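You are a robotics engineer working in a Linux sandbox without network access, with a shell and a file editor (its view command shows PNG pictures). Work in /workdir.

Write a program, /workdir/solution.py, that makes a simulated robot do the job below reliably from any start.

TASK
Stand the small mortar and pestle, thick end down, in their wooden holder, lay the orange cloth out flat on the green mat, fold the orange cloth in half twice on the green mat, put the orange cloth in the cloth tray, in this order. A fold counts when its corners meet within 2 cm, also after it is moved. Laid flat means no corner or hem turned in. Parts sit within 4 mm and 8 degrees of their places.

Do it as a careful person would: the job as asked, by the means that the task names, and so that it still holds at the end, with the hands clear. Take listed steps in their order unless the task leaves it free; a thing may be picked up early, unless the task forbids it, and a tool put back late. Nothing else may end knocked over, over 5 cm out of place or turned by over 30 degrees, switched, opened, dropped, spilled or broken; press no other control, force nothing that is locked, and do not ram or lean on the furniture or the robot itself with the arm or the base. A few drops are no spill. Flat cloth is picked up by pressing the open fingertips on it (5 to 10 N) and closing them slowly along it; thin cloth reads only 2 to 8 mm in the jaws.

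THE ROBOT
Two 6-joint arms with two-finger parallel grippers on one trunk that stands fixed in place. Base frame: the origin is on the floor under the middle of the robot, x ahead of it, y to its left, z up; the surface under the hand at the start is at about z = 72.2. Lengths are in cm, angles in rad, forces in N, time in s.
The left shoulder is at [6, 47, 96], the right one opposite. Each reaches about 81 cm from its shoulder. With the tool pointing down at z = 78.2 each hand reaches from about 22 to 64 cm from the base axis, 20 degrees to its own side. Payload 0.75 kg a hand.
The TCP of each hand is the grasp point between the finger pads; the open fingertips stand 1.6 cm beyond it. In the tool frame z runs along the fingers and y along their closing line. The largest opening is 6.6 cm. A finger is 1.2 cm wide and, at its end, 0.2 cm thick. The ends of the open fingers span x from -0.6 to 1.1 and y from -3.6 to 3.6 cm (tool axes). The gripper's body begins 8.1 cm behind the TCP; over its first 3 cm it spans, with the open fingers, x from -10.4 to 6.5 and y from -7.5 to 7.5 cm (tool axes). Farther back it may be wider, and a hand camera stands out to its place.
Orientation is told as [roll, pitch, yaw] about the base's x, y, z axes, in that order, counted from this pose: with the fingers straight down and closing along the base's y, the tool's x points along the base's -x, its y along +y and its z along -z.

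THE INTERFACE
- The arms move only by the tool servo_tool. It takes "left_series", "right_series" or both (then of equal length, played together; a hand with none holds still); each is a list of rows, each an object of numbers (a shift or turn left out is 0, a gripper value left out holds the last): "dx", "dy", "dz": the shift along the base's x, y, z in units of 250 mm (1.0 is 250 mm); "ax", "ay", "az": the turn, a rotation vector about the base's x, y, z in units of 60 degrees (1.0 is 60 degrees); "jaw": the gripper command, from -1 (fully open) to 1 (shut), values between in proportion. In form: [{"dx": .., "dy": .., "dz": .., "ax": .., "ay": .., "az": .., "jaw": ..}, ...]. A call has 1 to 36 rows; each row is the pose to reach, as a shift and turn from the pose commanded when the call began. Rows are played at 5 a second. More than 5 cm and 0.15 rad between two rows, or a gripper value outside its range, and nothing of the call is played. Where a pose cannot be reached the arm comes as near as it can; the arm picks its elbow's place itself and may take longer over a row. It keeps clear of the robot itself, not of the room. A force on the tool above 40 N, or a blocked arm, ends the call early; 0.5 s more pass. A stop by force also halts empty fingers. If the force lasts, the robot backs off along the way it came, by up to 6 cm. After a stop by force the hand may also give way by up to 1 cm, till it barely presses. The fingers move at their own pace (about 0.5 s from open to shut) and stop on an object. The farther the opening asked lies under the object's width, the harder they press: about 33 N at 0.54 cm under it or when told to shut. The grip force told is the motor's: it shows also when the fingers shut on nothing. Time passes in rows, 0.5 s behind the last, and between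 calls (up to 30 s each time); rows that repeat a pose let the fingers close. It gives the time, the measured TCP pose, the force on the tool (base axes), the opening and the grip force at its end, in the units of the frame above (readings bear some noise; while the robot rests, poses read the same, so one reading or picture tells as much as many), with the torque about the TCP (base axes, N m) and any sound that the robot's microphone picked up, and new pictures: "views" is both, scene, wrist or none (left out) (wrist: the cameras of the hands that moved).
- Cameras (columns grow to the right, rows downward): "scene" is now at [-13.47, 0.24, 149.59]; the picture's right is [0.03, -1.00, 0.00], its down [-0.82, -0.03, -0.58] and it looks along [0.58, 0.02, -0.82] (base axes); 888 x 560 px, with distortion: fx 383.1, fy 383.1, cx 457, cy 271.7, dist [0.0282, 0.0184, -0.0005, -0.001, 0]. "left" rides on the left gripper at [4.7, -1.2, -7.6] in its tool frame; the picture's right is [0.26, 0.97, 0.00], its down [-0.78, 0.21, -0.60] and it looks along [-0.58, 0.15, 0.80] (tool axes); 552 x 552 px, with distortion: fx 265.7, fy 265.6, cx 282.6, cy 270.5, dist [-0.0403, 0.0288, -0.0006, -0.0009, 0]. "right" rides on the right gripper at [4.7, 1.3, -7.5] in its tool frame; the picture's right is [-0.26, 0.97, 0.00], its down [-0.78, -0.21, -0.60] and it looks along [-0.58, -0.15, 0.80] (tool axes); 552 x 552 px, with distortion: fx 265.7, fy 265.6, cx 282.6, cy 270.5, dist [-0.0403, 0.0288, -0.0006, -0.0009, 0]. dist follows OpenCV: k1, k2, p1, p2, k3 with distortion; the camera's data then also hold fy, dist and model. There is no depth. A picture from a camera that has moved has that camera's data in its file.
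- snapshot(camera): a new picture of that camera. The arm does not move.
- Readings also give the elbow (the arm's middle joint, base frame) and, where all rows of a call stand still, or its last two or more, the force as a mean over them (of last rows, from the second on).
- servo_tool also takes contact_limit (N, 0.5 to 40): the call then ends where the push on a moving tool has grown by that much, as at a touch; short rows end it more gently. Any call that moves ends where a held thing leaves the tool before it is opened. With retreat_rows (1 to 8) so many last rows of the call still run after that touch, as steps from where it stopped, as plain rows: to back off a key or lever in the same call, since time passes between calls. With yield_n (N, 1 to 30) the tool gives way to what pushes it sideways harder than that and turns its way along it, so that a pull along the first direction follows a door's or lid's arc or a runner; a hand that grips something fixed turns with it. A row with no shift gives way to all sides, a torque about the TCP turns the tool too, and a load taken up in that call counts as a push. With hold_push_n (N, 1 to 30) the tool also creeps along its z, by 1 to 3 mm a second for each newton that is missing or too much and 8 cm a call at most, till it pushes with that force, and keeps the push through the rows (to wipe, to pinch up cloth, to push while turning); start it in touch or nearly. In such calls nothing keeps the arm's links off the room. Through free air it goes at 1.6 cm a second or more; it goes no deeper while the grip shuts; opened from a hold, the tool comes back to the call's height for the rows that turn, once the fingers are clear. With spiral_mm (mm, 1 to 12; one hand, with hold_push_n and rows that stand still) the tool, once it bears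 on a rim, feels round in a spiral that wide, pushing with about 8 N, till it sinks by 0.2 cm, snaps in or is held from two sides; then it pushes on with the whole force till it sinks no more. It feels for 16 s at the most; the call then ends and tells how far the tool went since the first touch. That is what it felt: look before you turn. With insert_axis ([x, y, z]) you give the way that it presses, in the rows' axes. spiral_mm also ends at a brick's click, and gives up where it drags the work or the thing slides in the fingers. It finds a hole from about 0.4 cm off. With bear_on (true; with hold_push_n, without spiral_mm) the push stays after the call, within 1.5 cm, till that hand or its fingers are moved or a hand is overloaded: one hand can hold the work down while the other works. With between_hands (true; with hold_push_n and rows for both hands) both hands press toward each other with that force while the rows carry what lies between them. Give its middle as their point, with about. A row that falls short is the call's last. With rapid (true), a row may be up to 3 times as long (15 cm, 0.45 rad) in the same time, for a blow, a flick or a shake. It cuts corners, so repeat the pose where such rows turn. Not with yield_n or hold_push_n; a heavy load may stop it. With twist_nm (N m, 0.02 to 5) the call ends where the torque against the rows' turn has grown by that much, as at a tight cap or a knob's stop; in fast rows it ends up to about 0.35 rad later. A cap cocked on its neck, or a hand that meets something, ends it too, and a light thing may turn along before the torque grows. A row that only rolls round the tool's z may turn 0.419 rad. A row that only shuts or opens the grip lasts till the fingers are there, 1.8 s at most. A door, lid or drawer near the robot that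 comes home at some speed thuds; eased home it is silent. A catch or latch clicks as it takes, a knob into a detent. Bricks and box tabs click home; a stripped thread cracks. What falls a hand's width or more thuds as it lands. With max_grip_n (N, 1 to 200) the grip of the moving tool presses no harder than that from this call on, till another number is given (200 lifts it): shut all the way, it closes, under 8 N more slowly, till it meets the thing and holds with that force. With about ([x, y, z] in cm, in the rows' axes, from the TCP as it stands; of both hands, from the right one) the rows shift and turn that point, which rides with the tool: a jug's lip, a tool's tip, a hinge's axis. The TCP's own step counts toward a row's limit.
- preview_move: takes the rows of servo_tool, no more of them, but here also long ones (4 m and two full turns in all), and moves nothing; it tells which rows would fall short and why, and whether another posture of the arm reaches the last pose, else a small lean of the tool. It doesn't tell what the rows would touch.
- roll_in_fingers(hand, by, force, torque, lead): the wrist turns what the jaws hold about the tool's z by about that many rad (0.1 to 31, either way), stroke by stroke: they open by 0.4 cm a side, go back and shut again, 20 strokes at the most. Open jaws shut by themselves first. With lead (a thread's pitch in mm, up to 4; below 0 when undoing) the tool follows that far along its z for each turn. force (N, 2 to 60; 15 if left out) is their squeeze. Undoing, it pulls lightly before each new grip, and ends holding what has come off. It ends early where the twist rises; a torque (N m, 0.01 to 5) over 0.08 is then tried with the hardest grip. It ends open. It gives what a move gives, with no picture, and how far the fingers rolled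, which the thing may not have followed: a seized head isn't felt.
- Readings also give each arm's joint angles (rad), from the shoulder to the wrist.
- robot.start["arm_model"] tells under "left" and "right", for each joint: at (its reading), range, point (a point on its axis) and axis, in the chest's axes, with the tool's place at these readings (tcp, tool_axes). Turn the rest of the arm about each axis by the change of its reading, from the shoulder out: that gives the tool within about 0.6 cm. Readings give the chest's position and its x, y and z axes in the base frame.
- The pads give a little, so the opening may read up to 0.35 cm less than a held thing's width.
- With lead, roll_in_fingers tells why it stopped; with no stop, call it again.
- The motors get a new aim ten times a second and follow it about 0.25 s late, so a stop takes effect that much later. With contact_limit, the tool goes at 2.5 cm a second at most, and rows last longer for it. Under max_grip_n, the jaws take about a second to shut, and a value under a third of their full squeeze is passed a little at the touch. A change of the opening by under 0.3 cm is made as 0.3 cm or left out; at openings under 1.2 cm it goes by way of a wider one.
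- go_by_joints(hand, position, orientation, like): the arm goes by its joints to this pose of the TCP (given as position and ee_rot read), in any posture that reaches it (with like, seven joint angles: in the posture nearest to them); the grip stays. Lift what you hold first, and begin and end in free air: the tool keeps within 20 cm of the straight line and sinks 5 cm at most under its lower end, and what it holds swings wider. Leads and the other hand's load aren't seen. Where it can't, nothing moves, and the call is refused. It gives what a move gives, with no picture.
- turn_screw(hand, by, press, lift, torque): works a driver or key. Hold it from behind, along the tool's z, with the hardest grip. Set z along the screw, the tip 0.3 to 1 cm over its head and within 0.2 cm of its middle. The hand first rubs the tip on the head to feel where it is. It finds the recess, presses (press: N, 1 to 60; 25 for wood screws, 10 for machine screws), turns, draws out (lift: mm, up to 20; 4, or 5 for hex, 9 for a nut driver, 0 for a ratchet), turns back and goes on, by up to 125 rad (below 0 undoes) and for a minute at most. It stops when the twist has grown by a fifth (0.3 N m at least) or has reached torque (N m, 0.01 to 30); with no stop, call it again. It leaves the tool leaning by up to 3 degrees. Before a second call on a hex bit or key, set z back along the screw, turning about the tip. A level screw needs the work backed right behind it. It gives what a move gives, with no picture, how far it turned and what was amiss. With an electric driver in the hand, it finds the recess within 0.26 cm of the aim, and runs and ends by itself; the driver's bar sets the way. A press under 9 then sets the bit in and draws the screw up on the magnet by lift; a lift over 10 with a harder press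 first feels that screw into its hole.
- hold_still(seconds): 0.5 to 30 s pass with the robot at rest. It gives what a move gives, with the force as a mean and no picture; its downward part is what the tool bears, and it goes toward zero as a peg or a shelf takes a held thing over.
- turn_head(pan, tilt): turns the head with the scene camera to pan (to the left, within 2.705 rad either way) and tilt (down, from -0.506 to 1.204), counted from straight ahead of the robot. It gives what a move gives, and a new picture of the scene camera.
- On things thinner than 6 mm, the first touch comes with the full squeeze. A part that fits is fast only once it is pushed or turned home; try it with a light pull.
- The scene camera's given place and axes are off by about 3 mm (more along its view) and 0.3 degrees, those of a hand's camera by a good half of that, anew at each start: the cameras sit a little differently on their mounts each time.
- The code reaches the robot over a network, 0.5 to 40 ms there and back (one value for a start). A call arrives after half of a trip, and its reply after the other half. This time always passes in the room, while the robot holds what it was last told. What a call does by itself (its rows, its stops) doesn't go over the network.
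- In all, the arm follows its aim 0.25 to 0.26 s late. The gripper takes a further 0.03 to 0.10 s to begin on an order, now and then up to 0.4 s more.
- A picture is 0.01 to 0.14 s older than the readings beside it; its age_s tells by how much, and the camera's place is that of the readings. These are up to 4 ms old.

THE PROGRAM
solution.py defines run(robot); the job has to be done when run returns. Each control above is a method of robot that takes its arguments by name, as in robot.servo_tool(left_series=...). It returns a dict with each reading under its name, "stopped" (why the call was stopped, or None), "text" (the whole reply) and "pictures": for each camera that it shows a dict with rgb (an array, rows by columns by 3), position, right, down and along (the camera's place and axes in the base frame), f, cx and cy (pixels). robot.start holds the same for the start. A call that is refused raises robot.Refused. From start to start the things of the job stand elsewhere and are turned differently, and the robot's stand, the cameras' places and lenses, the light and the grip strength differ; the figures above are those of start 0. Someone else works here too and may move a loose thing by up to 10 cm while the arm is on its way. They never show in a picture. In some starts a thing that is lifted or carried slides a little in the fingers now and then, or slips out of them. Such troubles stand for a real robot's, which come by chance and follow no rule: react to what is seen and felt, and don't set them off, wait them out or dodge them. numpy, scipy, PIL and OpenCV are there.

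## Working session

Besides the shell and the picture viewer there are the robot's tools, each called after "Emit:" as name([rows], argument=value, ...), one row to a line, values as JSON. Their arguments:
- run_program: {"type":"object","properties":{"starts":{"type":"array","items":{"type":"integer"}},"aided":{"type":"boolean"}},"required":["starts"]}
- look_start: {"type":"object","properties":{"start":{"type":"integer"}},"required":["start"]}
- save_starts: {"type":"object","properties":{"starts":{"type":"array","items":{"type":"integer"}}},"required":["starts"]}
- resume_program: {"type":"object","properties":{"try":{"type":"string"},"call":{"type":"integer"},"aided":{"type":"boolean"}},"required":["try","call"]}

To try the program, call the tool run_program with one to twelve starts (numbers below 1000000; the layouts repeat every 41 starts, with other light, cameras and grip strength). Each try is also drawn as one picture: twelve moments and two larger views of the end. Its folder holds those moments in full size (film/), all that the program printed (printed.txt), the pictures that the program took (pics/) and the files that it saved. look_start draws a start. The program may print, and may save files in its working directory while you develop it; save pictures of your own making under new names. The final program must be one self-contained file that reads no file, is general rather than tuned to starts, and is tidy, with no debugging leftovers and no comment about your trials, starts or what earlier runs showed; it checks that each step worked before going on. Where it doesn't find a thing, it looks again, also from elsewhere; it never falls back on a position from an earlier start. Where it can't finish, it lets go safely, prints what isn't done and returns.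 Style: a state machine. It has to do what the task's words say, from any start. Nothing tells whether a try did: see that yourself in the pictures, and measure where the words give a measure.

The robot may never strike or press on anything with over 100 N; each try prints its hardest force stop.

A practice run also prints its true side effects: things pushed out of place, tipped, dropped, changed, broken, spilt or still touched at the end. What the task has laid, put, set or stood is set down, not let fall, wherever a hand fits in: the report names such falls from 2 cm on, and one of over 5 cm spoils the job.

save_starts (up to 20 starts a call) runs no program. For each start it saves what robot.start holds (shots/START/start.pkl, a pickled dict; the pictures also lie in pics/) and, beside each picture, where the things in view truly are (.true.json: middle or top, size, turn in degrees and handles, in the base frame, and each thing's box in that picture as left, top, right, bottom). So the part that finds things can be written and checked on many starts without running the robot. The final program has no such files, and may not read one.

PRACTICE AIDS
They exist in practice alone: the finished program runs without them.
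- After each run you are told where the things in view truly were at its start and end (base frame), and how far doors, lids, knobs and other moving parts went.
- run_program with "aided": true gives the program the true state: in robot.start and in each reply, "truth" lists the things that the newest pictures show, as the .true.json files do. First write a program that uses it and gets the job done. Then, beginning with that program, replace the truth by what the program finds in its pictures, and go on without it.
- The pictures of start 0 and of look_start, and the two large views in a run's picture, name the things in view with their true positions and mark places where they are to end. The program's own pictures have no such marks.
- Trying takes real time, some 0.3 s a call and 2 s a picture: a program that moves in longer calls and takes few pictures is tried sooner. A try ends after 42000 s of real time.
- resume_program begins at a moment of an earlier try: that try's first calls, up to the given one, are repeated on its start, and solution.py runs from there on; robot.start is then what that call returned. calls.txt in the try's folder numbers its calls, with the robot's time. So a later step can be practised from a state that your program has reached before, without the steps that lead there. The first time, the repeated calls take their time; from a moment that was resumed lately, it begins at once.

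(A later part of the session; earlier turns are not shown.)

```bash
cd /workdir && cat src/80_job.py | head -420
```

```text
# ---------------------------------------------------------------- the job

CALIBRATION_STATIONS = (((28, 2, 100, 0.1, 0.0), (30, 30, 99, -0.7, 0.0)),
                        ((40, 6, 98, -1.7, 0.0), (44, 32, 88, -1.9, 0.0)),
                        ((30, 0, 88, -0.2, 0.3), (28, 30, 87, -0.6, 0.25)))
SEARCH_STATIONS = np.array([(x, y) for y in (37, 12, -12, -37) for x in (-13, -1, 10)], float)
HEAP_TOP = 80.0
NEARLY_OPEN = 0.86
LAYING_REACH = 67.5
CREASE_X = 26.0
FOLD_INSET = 1.6
STRIP_GAP = 1.55
PACKET_GAP = 1.6
ALLOWED_GAP = 2.0
MOST_TROUBLES = 30
MOST_STATES = 400


class Job:
    """The state machine: each state is a method that returns the next state, or None at the end."""

    def __init__(self, robot):
        self.rig = Rig(robot)
        self.bench = None
        self.dice = np.random.default_rng(1)
        self.troubles = []
        self.places, self.taken_from = {}, None
        self.outline, self.shade, self.open_share = None, None, 0.0
        self.laid_along, self.pinches = np.zeros(2), None
        self.spread_from, self.smoothed, self.slid, self.rounds = [], [], 0, 0
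        self.covered_corners, self.folded, self.refolds = {}, False, 0
        self.nudges, self.in_tray = 0, False

    @property
    def unseated(self):
        return [piece for piece in PIECES if not self.bench or piece not in self.bench.seated]

    @property
    def tucks(self):
        return tucks_of(self.outline, self.shade, 0.21 + 0.02 * max(0, self.rounds - 9))

    @property
    def turned_in(self):
        return sum(depth for _, _, depth in self.tucks)

    # ------------------------------------------------------------ getting ready

    def set_up(self):
        """Finds the mat and calibrates both arms on it."""
        rig = self.rig
        rig.scene_shift = np.zeros(3)
        withdraw(rig)
        for pan, tilt in ((0.05, 0.85), (0.15, 0.95), (-0.05, 0.75)):
            rig.robot.turn_head(pan=pan, tilt=tilt)
            mat = find_mat(rig.look("scene"))
            if mat is not None:
                break
        else:
            raise Trouble("the mat is not in sight")
        calibration = Calibration(rig, mat)
        for hands in (HANDS, HANDS[::-1]):
            for stations in CALIBRATION_STATIONS:
                goals = {}
                for hand, (x, y, z, yaw, lean) in zip(hands, stations):
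                    xy = x, mat[1] / 2 + y * SIDE[hand]
                    goals[hand] = pose(xy, z, yaw * SIDE[hand], lean * rig.arms[hand].outward(xy))
                travel(rig, goals)
                rig.wait(0.5)
                for hand in HANDS:
                    calibration.add(hand, rig.look(hand))
        if calibration.fit() > 1.0:
            raise Trouble("the hands' pictures of the mat do not agree")
        self.bench = Bench(calibration.mat)
        return self.survey

    def seek(self, name, finder, asides):
        """Looks for a thing with the head, and failing that with the hands; returns the find and its picture."""
        rig = self.rig
        withdraw(rig)
        for station in [None, *product(asides, (-10, 0, 8))]:
            camera = "scene" if station is None else "left" if station[0] > 0 else "right"
            if station:
                withdraw(rig, [OTHER[camera]])
                travel(rig, {camera: pose(self.bench.mat[:2] + station[::-1], 96, -0.26 * SIDE[camera])})
            view = rig.look(camera)
            found = finder(view, self.bench)
            if found is not None:
                return found, view
        raise Trouble(f"the {name} is not in sight")

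    def find_fixture(self, name, finder, half, top):
        self.bench.boxes[name] = (*self.seek(name, finder, [-30])[0], half, top)

    def see_cloth(self, z=MAT_Z + 0.2):
        self.outline, view = self.seek("cloth", partial(cloth_outline, z=z), [36, 5, -30])
        self.shade = shading(view, self.outline)
        self.open_share = area_of(self.outline) / CLOTH_SIDE ** 2
        return self.outline

    def survey(self):
        """Notes where the holder, the tray and the cloth are."""
        if PESTLE in self.unseated:
            self.find_fixture("holder", find_holder, HOLDER_HALF, HOLDER_TOP)
        if not self.in_tray:
            self.find_fixture("tray", find_tray, TRAY_HALF, TRAY_RIM)
        middle, size, angle = cv2.minAreaRect(self.see_cloth().astype(np.float32))
        self.bench.boxes["cloth"] = (middle, np.radians(angle), np.divide(size, 2), HEAP_TOP)
        return self.find_piece

    # ------------------------------------------------------------ standing the mortar and the pestle

    def note(self, piece, foot, axis):
        self.places[piece] = foot, axis
        self.bench.boxes[piece.name] = piece.box(foot, axis)

    def locate(self, piece):
        """Looks for a piece where it was last, then all over the table, till it has been seen from close by."""
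        last = [self.bench.boxes[piece.name][0]] if piece in self.places else []
        for least_score, xy in product((0.42, 0.3), last + list(self.bench.mat[:2] + SEARCH_STATIONS)):
            for _ in range(3):
                found = spot_pieces(views_round(self.rig, xy), self.bench, xy, least_score)
                for each in found.keys() & self.unseated:
                    self.note(each, *found[each])
                if piece not in found:
                    break
                looked_at, xy = xy, self.bench.boxes[piece.name][0]
                if norm(xy - looked_at) < 3.5:
                    return found[piece]
        raise Trouble(f"the {piece.name} is not in sight")

    def find_piece(self):
        """Finds the next piece, and the other one so that the fingers can keep clear of it."""
        if not self.unseated:
            return self.check_tray if self.in_tray else self.judge_cloth
        for other in self.unseated[1:]:
            if other not in self.places:
                self.locate(other)
        foot, axis = self.locate(self.unseated[0])
        handy = axis[2] > 0.99 and foot[1] < RELAY[1] + 5 and not self.bench.covers("holder", foot, 1)
        return self.seat_piece if handy else self.relay_piece

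    def take_piece(self, hand, foot, axis):
        """Picks the next piece up and brings it above a place; returns the pose for putting it there, or None."""
        rig, bench, piece = self.rig, self.bench, self.unseated[0]
        withdraw(rig, [OTHER[hand]])
        ends = plan_transfer(rig, bench, hand, piece, self.places[piece], (foot, axis))
        if ends is None:
            return None
        pick, put = ends
        put[:3] += tool_axes(put) @ pick_up(rig, bench, hand, piece, self.places[piece], pick)
        self.taken_from = hand, pick, self.places[piece]
        try:
            convey(rig, bench, hand, piece, put, put[2] - bench.floor(foot))
        finally:
            self.note(piece, foot + (rig.arms[hand].measured() - put)[:3] * (1, 1, 0), axis)
        return put

    def relay_piece(self):
        """Stands the piece on the mat between the hands; a fallen pestle may have to be turned there first."""
        piece = self.unseated[0]
        relay = max((RELAY + (ahead, 0, 0) for ahead in (0, 7, -3)),
                    key=lambda spot: min(7, *(self.bench.gap(other.name, spot) for other in PIECES if other is not piece)))
        hands = sorted(HANDS, key=lambda hand: -SIDE[hand] * self.places[piece][0][1])
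        turned_places = [(relay + piece.radius * UP - 2 * axis, axis) for axis in (LYING[-2], LYING[2])]
        for (foot, axis), hand in product([(relay, UP)] + turned_places * (piece is PESTLE), hands):
            put = self.take_piece(hand, foot, axis)
            if put is not None:
                set_down(self.rig, hand, put, 0.0)
                let_go(self.rig, hand, piece.opening)
                return self.find_piece
        if piece is PESTLE:
            raise Trouble("no hand can take the pestle where it is")
        drag_mortar(self.rig, self.bench, hands[0], self.places[piece][0])
        return self.find_piece

    def see_seat(self, piece, reach):
        """Where the right hand's camera sees a seat, or None if it isn't near where it should be."""
        score, seen = find_circle(self.rig.look("right"), self.bench.seat(piece), reach, self.bench.circle_at(piece))
        return seen if score > 0.4 + 0.15 * reach else None

    def seat_piece(self):
        rig, bench, piece = self.rig, self.bench, self.unseated[0]
        travel(rig, {"right": lookout("right", bench.seat(piece))})
        seen = self.see_seat(piece, 2.0)
        if seen is None:
            return self.survey
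        bench.seat_seen(piece, seen)
        put = self.take_piece("right", bench.seat(piece), UP)
        if put is None:
            return self.relay_piece
        rim = piece.seat_circle[1]
        in_place = self.see_seat(PESTLE if piece is MORTAR else MORTAR, 0.6) is not None
        if not in_place or set_down(rig, "right", put, rim) > max(rim - 0.5, 1.7):
            return self.put_back
        let_go(rig, "right", piece.opening)
        return self.check_seat

    def put_back(self):
        """Sets the held piece down where it was taken from."""
        (hand, pick, source), piece = self.taken_from, self.unseated[0]
        convey(self.rig, self.bench, hand, piece, pick, pick[2] - self.bench.floor(source[0]))
        self.note(piece, *source)
        set_down(self.rig, hand, pick, 0.0)
        let_go(self.rig, hand, piece.opening)
        return self.find_piece

    def is_seated(self, piece):
        seen = seated_at(views_round(self.rig, self.bench.seat(piece)), self.bench, piece)
        if seen is not None:
            self.bench.seat_seen(piece, seen)
        return seen is not None

    def check_seat(self):
        piece = self.unseated[0]
        if self.is_seated(piece):
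            self.bench.seated.add(piece)
        return self.find_piece

    # ------------------------------------------------------------ laying the cloth flat

    def lane(self):
        """The y on which the cloth is laid and folded: on the mat, and near the robot's middle."""
        return np.clip(0.0, self.bench.mat[1] - 2, self.bench.mat[1] + 2)

    def view_corner(self, corners, i, aside=0.0):
        """A picture of one of the cloth's corners from above it."""
        hand = "left" if i > 1 and not self.in_tray else "right"
        inward = unit(unit(corners[[i - 1, i - 3]] - corners[i]).sum(0))
        above = pose(corners[i] + 2.1 * inward + aside, MAT_Z + 7, np.clip(bearing(inward), -2.2, 2.2))
        withdraw(self.rig, [OTHER[hand]])
        travel(self.rig, {hand: above}, openings={hand: FULL_OPENING})
        self.rig.wait(0.5)
        return self.rig.look(hand)

    def lies_flat(self):
        """Whether nothing is turned in; a corner that is still in doubt after smoothing is judged from close by."""
        corners, tucks = rectangle_of(self.outline), self.tucks
        doubtful = [i for place, _, depth in tucks for i in range(4) if depth < 2.2 and np.allclose(place, corners[i])]
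        if len(doubtful) < len(tucks) or (doubtful and not self.smoothed):
            return False
        return not any(corner_turned_in(self.view_corner(corners, i), self.bench, corners, i) for i in doubtful)

    def judge_cloth(self):
        """Chooses the next step toward a flat cloth; one that brings no gain gives way to a more thorough one."""
        self.see_cloth()
        self.rounds += 1
        if self.open_share > NEARLY_OPEN:
            flat = self.lies_flat()
            withdraw(self.rig)
            if flat:
                return self.centre_on_mat
            if not self.smoothed or (len(self.smoothed) < 3 and self.turned_in < 0.85 * self.smoothed[-1]):
                return self.smooth
        stuck = len(self.spread_from) > 2 and self.open_share < min(NEARLY_OPEN, self.spread_from[-2] + 0.05)
        return self.spread if self.laid_along.any() and len(self.spread_from) < 8 and not stuck else self.draw_out

    def draw_out(self):
        """Takes the cloth by the tip that is most likely one of its corners."""
        rig, bench, outline = self.rig, self.bench, self.outline
        angles, middle = inner_angles(outline), outline.mean(0)
        choices = []
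        for i, way, hand in product(tips_of(outline), (1, -1), HANDS):
            along = unit(outline[(i + 16 * way) % len(outline)] - outline[i])
            pinch = Pinch(hand, outline[i], along, -way * left_of(along), 1, inset_at(angles[i]))
            if abs(pinch.closing(0.0)[3] + 0.6 * SIDE[hand]) < 2.4 and pinch.fits(rig, bench):
                trailing = norm(outline[i] - middle - 20 * self.laid_along)
                choices.append((4 * abs(angles[i] - 1.4) - trailing + 6 * abs(pinch.lean) + 25 * (hand == "right")
                                + self.dice.uniform(0, 2), pinch))
        if choices:
            take_hems(rig, bench, [min(choices, key=lambda choice: choice[0])[1]])
        else:
            take_pleat(rig, bench, outline)
        return self.lay_from_tip

    def lay_from_tip(self):
        """Hangs the cloth from one hand and draws it out to the left across the mat, so that a corner trails."""
        rig = self.rig
        hand = next(hand for hand in HANDS if holds(rig, hand))
        now = rig.arms[hand].goal
        yaw, run = (-0.3, 45) if hand == "left" else (0.0, 24)
        way = left_of(heading(yaw))
        start = np.array([36.0, max(self.bench.mat[1] - 17, -13.0)])
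        above = (now[:2] + start) / 2
        carry(rig, {hand: pose(0.6 * now[:2] + 0.4 * above, max(now[2], 95), yaw)})
        carry(rig, {hand: [pose(above, 114, yaw), pose(start, 114, yaw)]}, speed=18)
        carry(rig, {hand: [pose(start + gone * way, MAT_Z + 1.2 + left, yaw) for gone, left in laying_curve(run, 38)]})
        drop_hems(rig, [hand], way)
        self.laid_along, self.spread_from, self.smoothed = way, [], []
        return self.judge_cloth

    def sides_to_take(self):
        """Ends of the sides to hang the cloth from, the most promising first, and how far from them to take hold."""
        if self.open_share > NEARLY_OPEN:
            corners, tucks = rectangle_of(self.outline), self.tucks
            worst = max(tucks, key=lambda tuck: tuck[2])[0] if tucks else corners.mean(0)
            insets = np.clip(1.2 - 1.4 * depth_inside(self.outline, corners), 1.9, 5.5)
            sides = [(0.1 * norm(corners[[i - 1, i]] - worst).min(), corners[[i - 1, i]], insets[[i - 1, i]])
                     for i in range(4)]
        else:
            sides = [(doubt + 2 * max(0.0, left_of(unit(ends[0] - ends[1])) @ self.laid_along - 0.4), ends, inset_at(angles))
                     for doubt, ends, angles in likely_hems(self.outline, self.shade)]
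        sides.sort(key=lambda side: side[0] + 0.01 * side[1][:, 0].mean() + self.dice.uniform(0, 0.1))
        return [side[1:] for side in sides[:5]]

    def spread(self):
        """Takes the cloth by both ends of a side."""
        rig, bench = self.rig, self.bench
        for ends, insets in self.sides_to_take():
            plans = (side_pinches(rig, bench, ends, 1, insets + more) for more in product((0, 2.3), repeat=2))
            self.pinches = next(filter(None, plans), None)
            if self.pinches:
                self.spread_from.append(self.open_share)
                self.smoothed, self.slid = [], 0
                take_hems(rig, bench, self.pinches)
                return self.lay_from_side
            if self.slid < (self.open_share > 0.62) + (self.open_share > NEARLY_OPEN):
                self.slid += 1
                middle, angle = self.outline.mean(0), wrap(-np.pi / 2 - bearing(ends[1] - ends[0]))
                goal = (NEAR_HEM_X + 1, self.lane()) - turned(ends.mean(0) - middle, angle)
                slide(rig, bench, self.outline, middle, goal, angle)
                self.see_cloth()
                self.laid_along = turned(self.laid_along, angle)
                return self.spread
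        return self.draw_out

    def lay_from_side(self):
        """Hangs the cloth from both hands and lays it ahead on the mat; one that turns out short is laid nearer."""
        rig, bench, pinches = self.rig, self.bench, self.pinches
        angle = squaring(pinches)
        middle = (pinches[0].spot + pinches[1].spot) / 2
        forward = np.sign(turned(pinches[0].out, angle)[0])

        def through(stations):
            return {pinch.hand: [pinch.posed(xy + turned(pinch.spot - middle, share * angle), z, lean * forward, share * angle)
                                 for xy, z, lean, share in stations] for pinch in pinches}

        def laying(end_x):
            return [(start + (gone, 0), MAT_Z + 1.1 + left, 0.008 * gone, 1) for gone, left in laying_curve(end_x - start[0], 30.5)]

        half_width = norm(pinches[1].spot - middle)
        lane = max(np.clip(-12, bench.mat[1] - 15, bench.mat[1] - 11) + half_width, min(0.0, 9 - half_width))
        centre = np.array([36.0, lane])
        start = np.array([max(21.0, bench.mat[0] - MAT_HALF[0] + 1), lane])
        end_x = min(bench.mat[0] + MAT_HALF[0], NEAR_HEM_X + CLOTH_SIDE) - OVERHANG - 0.5
        end_x = min(end_x, 6 + np.sqrt(LAYING_REACH ** 2 - (47 + abs(lane) - half_width) ** 2) - BITE - 1.4)
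        carry(rig, through([(middle + share * (centre - middle), 80 + 26 * share ** 0.7, 0, share)
                            for share in (0.1, 0.4, 0.7, 1.0)] + [(start, 104, 0, 1)]))
        carry(rig, through(laying(end_x)))
        outline = cloth_outline(rig.look("scene"), bench)
        spare = 0.0 if outline is None else min(outline[:, 0].min() - NEAR_HEM_X - 1, 14.0)
        if spare > 3:
            carry(rig, through(laying(end_x)[::-2]), speed=18)
            carry(rig, through(laying(end_x - spare)))
        drop_hems(rig, HANDS, AHEAD)
        self.laid_along = AHEAD
        return self.judge_cloth

    def smooth(self):
        """Strokes the corners and hems that are turned in outward, with the cloth where the hands have room."""
        self.smoothed.append(self.turned_in)
        self.line_up(1.2)
        for end, way, depth in self.tucks:
            behind = max(2 * depth + 2.0, 6.0)
            for back in np.linspace(behind, 6.0, 1 + int(np.ceil((behind - 6.4) / 3.5))):
                iron(self.rig, self.bench, end - back * way, way, 1)
        return self.judge_cloth

    def line_up(self, leeway):
        """Slides the flat or once folded cloth till it runs ahead from a near side where the hands have room."""
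        for more in (0.0, 0.0, 0.3, 0.7):
            corners = rectangle_of(self.outline)
            middle, lengths, angle = corners.mean(0), side_lengths(corners), -bearing(forward_of(corners))
            if lengths[0] < 0.7 * lengths[1]:
                angle += np.pi / 2
            near, nearer, lane = NEAR_HEM_X, 0.9, self.lane()
            if lengths.min() < 0.7 * lengths.max():
                near, nearer, lane = NEAR_END_X + np.clip(self.bench.mat[0] - 38, 0, 1), 0.5, 0.0
            if -nearer - more < corners[:, 0].min() - near < leeway + more and abs(angle) < 0.12 and abs(middle[1] - lane) < 3:
                return corners
            goal = np.array([near - turned(corners - middle, angle)[:, 0].min(), lane])
            slide(self.rig, self.bench, self.outline, middle, goal + 0.4 * unit(goal - middle), angle)
            self.see_cloth()
        raise Trouble("the cloth does not slide into place")

    def centre_on_mat(self):
        """Makes sure that all of the flat cloth lies on the mat."""
        corners = rectangle_of(self.outline)
        if not self.bench.covers("mat", corners, -0.3).all():
            goal = np.array([self.bench.mat[0] + MAT_HALF[0] - CLOTH_SIDE / 2 - 1.5, self.lane()])
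            middle = corners[1:3].mean(0) - forward_of(corners) * CLOTH_SIDE / 2
            slide(self.rig, self.bench, self.outline, middle, goal, -bearing(forward_of(corners)))
            self.see_cloth()
            return self.centre_on_mat
        return self.fold_once

    # ------------------------------------------------------------ folding the cloth

    def fold(self, pinches, ahead):
        """Draws the cloth in by its lifted near hem, and takes that over to the far hem."""
        rig, layers = self.rig, pinches[0].layers
        middle = (pinches[0].spot + pinches[1].spot) / 2
        back = middle[0] - CREASE_X
        creases = np.array([pinch.spot - (back + (pinch.spot - middle) @ ahead) * ahead for pinch in pinches])

        def through(stations):
            paths = {pinch.hand: [] for pinch in pinches}
            for (pinch, crease), (gone, height, tilt) in product(zip(pinches, creases), stations):
                share = 1 - (pinch.overhang - OVERHANG) / np.hypot(gone, height)
                paths[pinch.hand].append(pinch.posed(crease + share * gone * ahead, MAT_Z + layers * LAYER + share * height, tilt))
            return paths

        carry(rig, through([(back, 10.0, 0.0), (-2.5 - layers, 18.0, -0.1), (0.0, 13.5, -0.15)]), speed=10)
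        expected = [crease + pinch.tip - pinch.hem + CLOTH_SIDE / 2 * ahead for pinch, crease in zip(pinches, creases)]
        views = [rig.look(pinch.hand) for pinch in pinches]
        seen = [far_corner(view, self.bench, place, pinch.along, ahead) for view, place, pinch in zip(views, expected, pinches)]
        misses = np.array([tip - place for tip, place in zip(seen, expected) if tip is not None])
        if not len(misses):
            raise Trouble("the far corners are not in sight")
        aside = (misses[0] if layers > 1 else misses.mean(0)) @ left_of(ahead)
        creases += aside * left_of(ahead) + np.outer(misses @ ahead, ahead)
```

```bash
cd /workdir && sed -n 420,600p src/80_job.py
```

```text
        creases += aside * left_of(ahead) + np.outer(misses @ ahead, ahead)
        carry(rig, through([(4.0, 10.2, 0.15), (9.4, 5.3, 0.6), (13.1 + 0.7 * layers, 1.8, 0.8)]), speed=10)
        rig.settle(HANDS, 0.25)
        slip_out(rig, ahead)
        self.covered_corners = dict(zip((2, 1), seen))

    def fold_once(self):
        corners = self.line_up(4.0)
        pinches = side_pinches(self.rig, self.bench, corners[[3, 0]], 1, [FOLD_INSET] * 2)
        if pinches is None:
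            raise Trouble("the near hem is out of reach")
        take_hems(self.rig, self.bench, pinches)
        gauge_holds(self.rig, self.bench, pinches, corners, (1.3, 1.3))
        self.fold(pinches, forward_of(corners))
        return self.check_strip

    def fold_again(self):
        corners = self.line_up(1.3)
        self.fold(take_both_layers(self.rig, self.bench, corners), forward_of(corners))
        return self.check_packet

    def iron_corners(self, indices, length):
        """Smooths far corners of the folded cloth; returns all its corners, or None if it hasn't the size it should."""
        corners = rectangle_of(self.see_cloth())
        for i in indices:
            way = turned(forward_of(corners), 0.6 if i == 2 else -0.6)
            iron(self.rig, self.bench, corners[i] - 7 * way, way, 2)
        corners = rectangle_of(self.see_cloth())
        return corners if np.abs(side_lengths(corners) - [CLOTH_SIDE / 2, length] * 2).max() < 3 else None

    def ends_at(self, corners, i, aside=0.0):
        return layer_ends(self.view_corner(corners, i, aside), self.bench, corners, i)

    def gap_at(self, corners, i, aside=0.0):
        return corner_gap(self.ends_at(corners, i, aside), self.covered_corners.get(i))

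    def start_over(self, laid_along):
        withdraw(self.rig)
        self.laid_along, self.folded, self.in_tray, self.nudges = laid_along, False, False, 0
        self.spread_from, self.smoothed, self.slid, self.rounds = [], [], 0, 0

    def check_strip(self):
        """A first fold that leaves no margin for the second is opened again."""
        corners = self.iron_corners((1, 2), CLOTH_SIDE)
        if corners is not None and all(self.gap_at(corners, i) < STRIP_GAP + 0.05 * self.refolds for i in (2, 1)):
            withdraw(self.rig)
            return self.fold_again
        self.refolds += 1
        self.start_over(-AHEAD)
        return self.spread

    def check_packet(self):
        """Presses the four corners together, and measures them from the side on which their height widens the gap."""
        corners, widest = self.iron_corners([2], CLOTH_SIDE / 2), min(PACKET_GAP + 0.02 * self.refolds, ALLOWED_GAP)
        if corners is not None:
            *lower, top = self.ends_at(corners, 2)
            press_tip(self.rig, self.bench, top, unit(corners[2] - corners[0]))
            aside = 4.5 * unit(max(lower - top, key=norm))
            self.folded = self.gap_at(corners, 2, aside) < widest and self.gap_at(corners, 1) < ALLOWED_GAP
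        if self.folded:
            return self.put_in_tray
        self.refolds += 1
        self.start_over(heading(-0.75 * np.pi))
        return self.draw_out

    # ------------------------------------------------------------ putting the cloth away

    def by_tray(self, ahead, aside):
        middle, yaw = self.bench.boxes["tray"][:2]
        return middle + turned(np.array([ahead, aside], float), yaw)

    def put_in_tray(self):
        """Turns the corner that all layers share toward the tray, and draws the packet over the rim by it."""
        rig, bench = self.rig, self.bench
        self.find_fixture("tray", find_tray, TRAY_HALF, TRAY_RIM)
        corners = rectangle_of(self.see_cloth())
        entry, way = self.by_tray(-3.5, TRAY_HALF[1]), heading(bench.boxes["tray"][1] - 1.15)
        twirl(rig, bench, corners.mean(0), entry - 15.5 * way, wrap(bearing(way) - bearing(corners[0] - corners[2])) + 0.1)
        withdraw(rig)
        tip = tip_near(rig.look("scene"), bench, entry - 4.5 * way)
        if tip is None:
            raise Trouble("the folded cloth did not turn")
        pinch = Pinch("right", tip, left_of(way), way, 3, 0.0)
        pinch.bite = 3.0
        take_hems(rig, bench, [pinch])
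        stations = [(entry - 2.5 * way, TRAY_RIM + 1.5, 0.0), (entry + 2 * way, TRAY_RIM + 1.5, 0.0),
                    (self.by_tray(0.5, -2), TRAY_RIM + 1.5, 0.1), (self.by_tray(3.7, -5.0), TRAY_RIM + 1, 0.35),
                    (self.by_tray(7.2, -5.6), TRAY_FLOOR + 1.2, 0.45)]
        carry(rig, {"right": [pinch.posed(xy, z, 0.0, angle) for xy, z, angle in stations]}, speed=8)
        rig.grip({"right": 2.0}, steps=2)
        travel(rig, {"right": raised(rig.arms["right"].goal, 5)}, speed=8)
        return self.check_tray

    def check_tray(self):
        """Makes sure that the cloth shows only through the tray's opening, and slides it off the rim if not."""
        outline = self.see_cloth(TRAY_RIM)
        self.in_tray = self.bench.covers("tray", outline, 0.4).all()
        if self.in_tray:
            return self.check_corners
        if self.nudges > 2 or not self.bench.covers("tray", outline.mean(0), -5):
            raise Trouble("the cloth did not come into the tray")
        self.nudges += 1
        twirl(self.rig, self.bench, self.see_cloth(TRAY_FLOOR + 1).mean(0), self.by_tray(0, 0), 0.0)
        return self.check_tray

    def check_corners(self):
        """Makes sure that the four corners have stayed together on their way into the tray."""
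        if self.gap_at(rectangle_of(self.outline), 3) < ALLOWED_GAP + 0.1:
            return self.check_holder
        self.start_over(np.zeros(2))
        return self.judge_cloth

    def check_holder(self):
        """Makes sure that both pieces still stand in their seats."""
        for piece in PIECES:
            if not any(self.is_seated(piece) for _ in range(2)):
                self.bench.seated.remove(piece)
        return self.survey if self.unseated else self.clear_hands

    # ------------------------------------------------------------ trouble, and the end

    def keep_one_hold(self):
        """Opens the fingers, save those of the first hand that holds something; returns that hand."""
        holding = next((hand for hand in HANDS if holds(self.rig, hand)), None)
        self.rig.grip({hand: FULL_OPENING for hand in HANDS if hand != holding}, steps=4)
        return holding

    def clear_hands(self):
        holding = self.keep_one_hold()
        if holding:
            unload(self.rig, holding)
        withdraw(self.rig)

    def recover(self):
        """Lays down what the hands hold, and goes on from what the cameras show."""
        holding, failed = self.keep_one_hold(), self.troubles[-1][0]
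        if holding and failed in (self.relay_piece, self.seat_piece):
            return self.put_back
        if holding and failed in (self.lay_from_side, self.fold_once, self.fold_again):
            withdraw(self.rig, [OTHER[holding]])
            return self.lay_from_tip
        self.clear_hands()
        if self.unseated:
            return self.survey if self.bench else self.set_up
        if self.in_tray:
            return self.check_tray
        self.start_over(np.zeros(2))
        if [state for state, _ in self.troubles[-2:]] == [failed] * 2:
            self.see_cloth()
            return self.draw_out
        return self.judge_cloth

    def step(self, state):
        try:
            return state()
        except (Trouble, self.rig.robot.Refused, *MISREADINGS) as trouble:
            self.troubles.append((state, str(trouble)))
            return self.recover

    def work(self):
        """Goes from state to state till the job is done; after too many states or troubles it only clears the hands."""
        state, count = self.set_up, 0
        while state and len(self.troubles) < MOST_TROUBLES + 3:
            count += 1
            state = self.step(state if count < MOST_STATES and len(self.troubles) < MOST_TROUBLES else self.clear_hands)

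    def not_done(self):
        missing = [f"the {piece.name} does not stand in the holder" for piece in self.unseated]
        if not self.folded:
            missing.append("the cloth is not folded twice with its corners together")
        return missing + ["the cloth is not in the tray"] * (not self.in_tray)


def run(robot):
    job = Job(robot)
    job.work()
    if job.not_done():
        print("Not done:", "; ".join(job.not_done()) + ".", *[f"Last trouble: {last}." for _, last in job.troubles[-1:]])
```

```bash
cd /workdir && cat src/50_cloth.py
```

```text
# ---------------------------------------------------------------- seeing the cloth

CLOTH_SIDE = 31.2


def warmth(view):
    """How orange each pixel is: below zero on the mat, about zero on grey, and -1 where it is as dark as a finger."""
    red, green, blue = channels(view)
    warm = np.log(red * red / (green * blue)).astype(np.float32)
    vivid = red[(warm > 0.9) & (red > 110)]
    level = np.median(vivid) if len(vivid) > 200 else 180.0
    return np.where((warm < 0) | (red > level * np.interp(warm, (0.5, 1.5), (0.7, 0.4))), np.maximum(warm, -0.9), -1)


def cloth_outline(view, bench, around=None, z=MAT_Z + 0.2):
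    """Outline of the largest orange patch on the table, or round one place, as if it lay at the given height."""
    middle, half, step = (bench.mat[:2] + (1, 7), (26, 53), 0.2) if around is None else (around, (8, 8), 0.1)
    grid = grid_round(middle, half, step, z)
    mask = sample(warmth(view), view.pixels(grid)) > np.where(bench.covers("mat", grid, -1.5), 0.15, 0.52)
    mask &= ~bench.covers("holder", grid, 1.5)
    found = outlines(cv2.morphologyEx(mask.astype(np.uint8), cv2.MORPH_CLOSE, disk(2)), 10 / step ** 2)
    if not found:
        return None
    return resampled(gaussian_filter1d(found[0] * step + grid[0, 0, :2], 1, axis=0, mode="wrap"))


def area_of(outline):
    return cv2.contourArea(outline.astype(np.float32))


def inner_angles(outline, reach=4.0):
    steps = int(reach / OUTLINE_STEP)
    return (bearing(np.roll(outline, steps, 0) - outline) - bearing(np.roll(outline, -steps, 0) - outline)) % (2 * np.pi)


def tips_of(outline):
    """Indices of the outline's pointed places."""
    angles = gaussian_filter1d(inner_angles(outline, 3.0), 1, mode="wrap")
    sharpest = np.min([np.roll(angles, k) for k in range(-8, 9)], 0)
    return np.nonzero((angles <= sharpest) & (angles < 2.6))[0]


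def depth_inside(outline, points):
    contour = outline.astype(np.float32)
    return np.array([cv2.pointPolygonTest(contour, point, True) for point in np.asarray(points, float).tolist()])


def places_inside(outline, margin, step):
    low, high = outline.min(0), outline.max(0)
    places = np.mgrid[low[0]:high[0]:step, low[1]:high[1]:step].reshape(2, -1).T
    return places[depth_inside(outline, places) > margin]


def shading(view, outline):
    """A function that tells how much darker than its level parts the cloth looks in given places."""
    red = channels(view)[0]

    def brightness(places):
        return sample(red, view.pixels(np.insert(places, 2, MAT_Z + 0.2, axis=-1)))

    level = np.percentile(brightness(places_inside(outline, 0.5, 0.8)), 65)
    return lambda places: 1 - brightness(places) / level


def likely_hems(outline, shade):
    """Stretches between tips: how unlike a whole hem, or else a diagonal, each looks, its ends, and the angles there."""
    angles = inner_angles(outline)
    for first, second in product(tips_of(outline), repeat=2):
        ends, at_ends = outline[[first, second]], angles[[first, second]]
        inward, length = left_of(unit(ends[1] - ends[0])), norm(ends[1] - ends[0])
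        between = np.roll(outline, -first, 0)[:(second - first) % len(outline) + 1]
        offsets = np.abs((between - ends[0]) @ inward)
        if length > 14 and max(offsets[12], offsets[-13]) < 2.2:
            rounded = np.clip(shade(between[6:-6] + 0.5 * inward).mean() - 0.06, 0, 0.1)
            as_hem = 0.06 * abs(length - CLOTH_SIDE) + 0.2 * max(0, length - CLOTH_SIDE - 1)
            as_hem += 0.8 * np.abs(at_ends - 1.62).sum() + 0.3 * offsets.max() + 10 * rounded
            yield min(as_hem, 1.8 + 0.1 * max(0, 38 - length) + 0.1 * offsets.max()), ends, at_ends


def rectangle_of(outline):
    """Near right, far right, far left and near left corner of the four lines that an outline follows."""
    angle = wrap(np.radians(cv2.minAreaRect(outline.astype(np.float32))[2]), np.pi / 2)
    lines = []
    for normal in turned(MAT_NORMALS, angle):
        out, along = outline @ normal, outline @ left_of(normal)
        central = np.abs(2 * along - along.max() - along.min()) < 0.8 * np.ptp(along)
        lines.append(fit_line(outline[central & (out > out.max() - 0.3 * np.ptp(out))]))
    return np.array([crossing(lines[i - 1], lines[i]) for i in range(4)])


def side_lengths(corners):
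    return norm(np.roll(corners, -1, 0) - corners)


def forward_of(corners):
    return unit(corners[1] + corners[2] - corners[0] - corners[3])


def tucks_of(outline, shade, darkest):
    """Where a nearly square cloth is turned in or up: the place that it should reach, the way there, and how far."""
    corners = rectangle_of(outline)
    lengths, middle = side_lengths(corners), corners.mean(0)
    ways = unit(np.roll(corners, -1, 0) - corners)
    shares = np.linspace(0.05, 0.95, 5)
    hems = [corners[i] + np.outer(shares * lengths[i], ways[i]) for i in range(4)]
    unevenness = [shade(hems[i] + np.arange(0.5, 4, 0.25)[:, None, None] * left_of(ways[i])).std(0).sum() for i in range(4)]
    for i in np.argsort(unevenness)[::-1]:
        missing = CLOTH_SIDE - np.interp(shares, (0, 1), lengths[[i - 1, i - 3]])
        if missing.max() > 1.4:
            out = -left_of(ways[i])
            return [(place + short * out, out, short) for place, short in zip(hems[i], missing) if short > 0.8]
    places = places_inside(outline, 0.5, 0.25)
    dark = places[(shade(places) > darkest) & (depth_inside(outline, places) < 4)]
    tucks = []
    for corner, depth in zip(corners, depth_inside(outline, corners)):
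        near = norm(dark - corner) < 7
        if depth < -1.2 or near.sum() > 6:
            tucks.append((corner, unit(corner - middle), max(1.5, -depth)))
        dark = dark[~near]
    return tucks + [(place, -left_of(way), 1.5) for hem, way in zip(hems, ways) for place in hem[1:-1]
                    if np.sum(norm(dark - place) < 4) > 15]


def tip_near(view, bench, xy, reach=4.0):
    """The cloth's tip near a place, seen from close by, or None."""
    outline = cloth_outline(view, bench, xy)
    tips = [] if outline is None else [i for i in tips_of(outline) if norm(outline[i] - xy) < reach]
    if not tips:
        return None
    angles = inner_angles(outline)
    best = min(tips, key=lambda i: norm(outline[i] - xy) + 2 * angles[i])
    sides = [fit_line(np.roll(outline, -best, 0)[way * np.arange(4, 15)]) for way in (1, -1)]
    sharp = crossing(*sides)
    return sharp if norm(sharp - outline[best]) < 1.0 else outline[best]


def hem_near(view, bench, xy, out):
    """Where a line through a place leaves the cloth on its way out, seen from close by."""
    outline = cloth_outline(view, bench, xy)
    edge = np.empty((0, 2)) if outline is None else outline - xy
    edge = edge[(np.abs(edge @ left_of(out)) < 0.7) & (np.abs(edge @ out) < 3)] @ out
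    if not len(edge):
        raise Trouble("the cloth is not where it was")
    return xy + out * edge.max()


def far_corner(view, bench, xy, along, out):
    """Where a corner near a place lies, going by the hem that runs along from it, as its tip may curl up; or None."""
    tip = tip_near(view, bench, xy, 6.0)
    return None if tip is None else 0.35 * tip + 0.65 * (hem_near(view, bench, tip + 7 * along, out) - 7 * along)


def edge_depths(view, corner, normals):
    """How far inside either side of a corner the thin shadow of a layer's edge runs."""
    step = 0.05
    depths = grid_round(np.full(2, 2.5), (3, 3), step, 0.0)[..., :2]
    pixels = view.pixels(np.insert(corner - depths @ normals, 2, MAT_Z + 0.3, axis=-1))
    cloth = cv2.erode((sample(warmth(view), pixels) > 0.15).astype(np.uint8), disk(5))
    level = cv2.GaussianBlur(sample(np.log(channels(view, 0.5)[0]), pixels), (0, 0), 1.0)
    slope = np.stack(np.gradient(level, step)[::-1], -1) * cloth[..., None]
    offsets, found = grid_round(np.zeros(2), (1.5, 1.5), step, 0.0)[..., :2], np.zeros(2)
    for way in heading(np.linspace(-0.3, np.pi / 2 + 0.3, 22)):
        narrow, wide = (np.exp(-(offsets @ way / width) ** 2 - (offsets @ left_of(way)) ** 2) for width in (0.06, 0.35))
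        edges = cv2.filter2D(slope @ way, -1, narrow / narrow.sum() - wide / wide.sum()) > 0.22
        found[way.argmax()] = depths[edges][:, way.argmax()].max(initial=found[way.argmax()])
    return found


def corner_outline(view, bench, corners, i):
    """The outline round a corner in a close picture, the ways out of its two sides, and where these sides cross."""
    normals = unit(corners[i] - corners[[i - 1, i - 3]])
    outline = cloth_outline(view, bench, corners[i])
    if outline is None or norm(outline - corners[i]).min() > 4:
        raise Trouble("a corner of the cloth is missing")
    near = outline[norm(outline - corners[i]) < 4.5]
    return near, normals, np.linalg.solve(normals, (near @ normals.T).max(0))


def corner_turned_in(view, bench, corners, i):
    near, _, outer = corner_outline(view, bench, corners, i)
    return norm(near - outer).min() > 1.15


def notch_near(view, bench, corner):
    """The step in the outline, if any, where one layer's corner stands out beyond another's side."""
    outline = cloth_outline(view, bench, corner)
    free = sample(clear_of_fingers(view).astype(np.float32), view.pixels(np.insert(outline, 2, MAT_Z + 0.2, axis=-1))) > 0.5
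    hollow = np.where(free & (norm(outline - corner) < 4), inner_angles(outline, 0.5) - np.pi, 0)
    return outline[hollow >= max(hollow.max(), 0.46)]


def layer_ends(view, bench, corners, i):
    """The places at a corner where a close picture shows layers to end; the last is that of the top layer."""
    near, normals, outer = corner_outline(view, bench, corners, i)
    tips = near[np.argmax(near @ (normals + 0.35 * normals[::-1]).T, 0)]
    return np.vstack([tips, notch_near(view, bench, outer), outer - edge_depths(view, outer, normals) @ normals])


def corner_gap(ends, covered):
    """How far apart the layers' ends lie, among themselves and from a corner that was seen before they covered it."""
    gap = norm(ends[:, None] - ends).max()
    return gap if covered is None else max(gap, norm(ends - covered).max() - 0.4)
```

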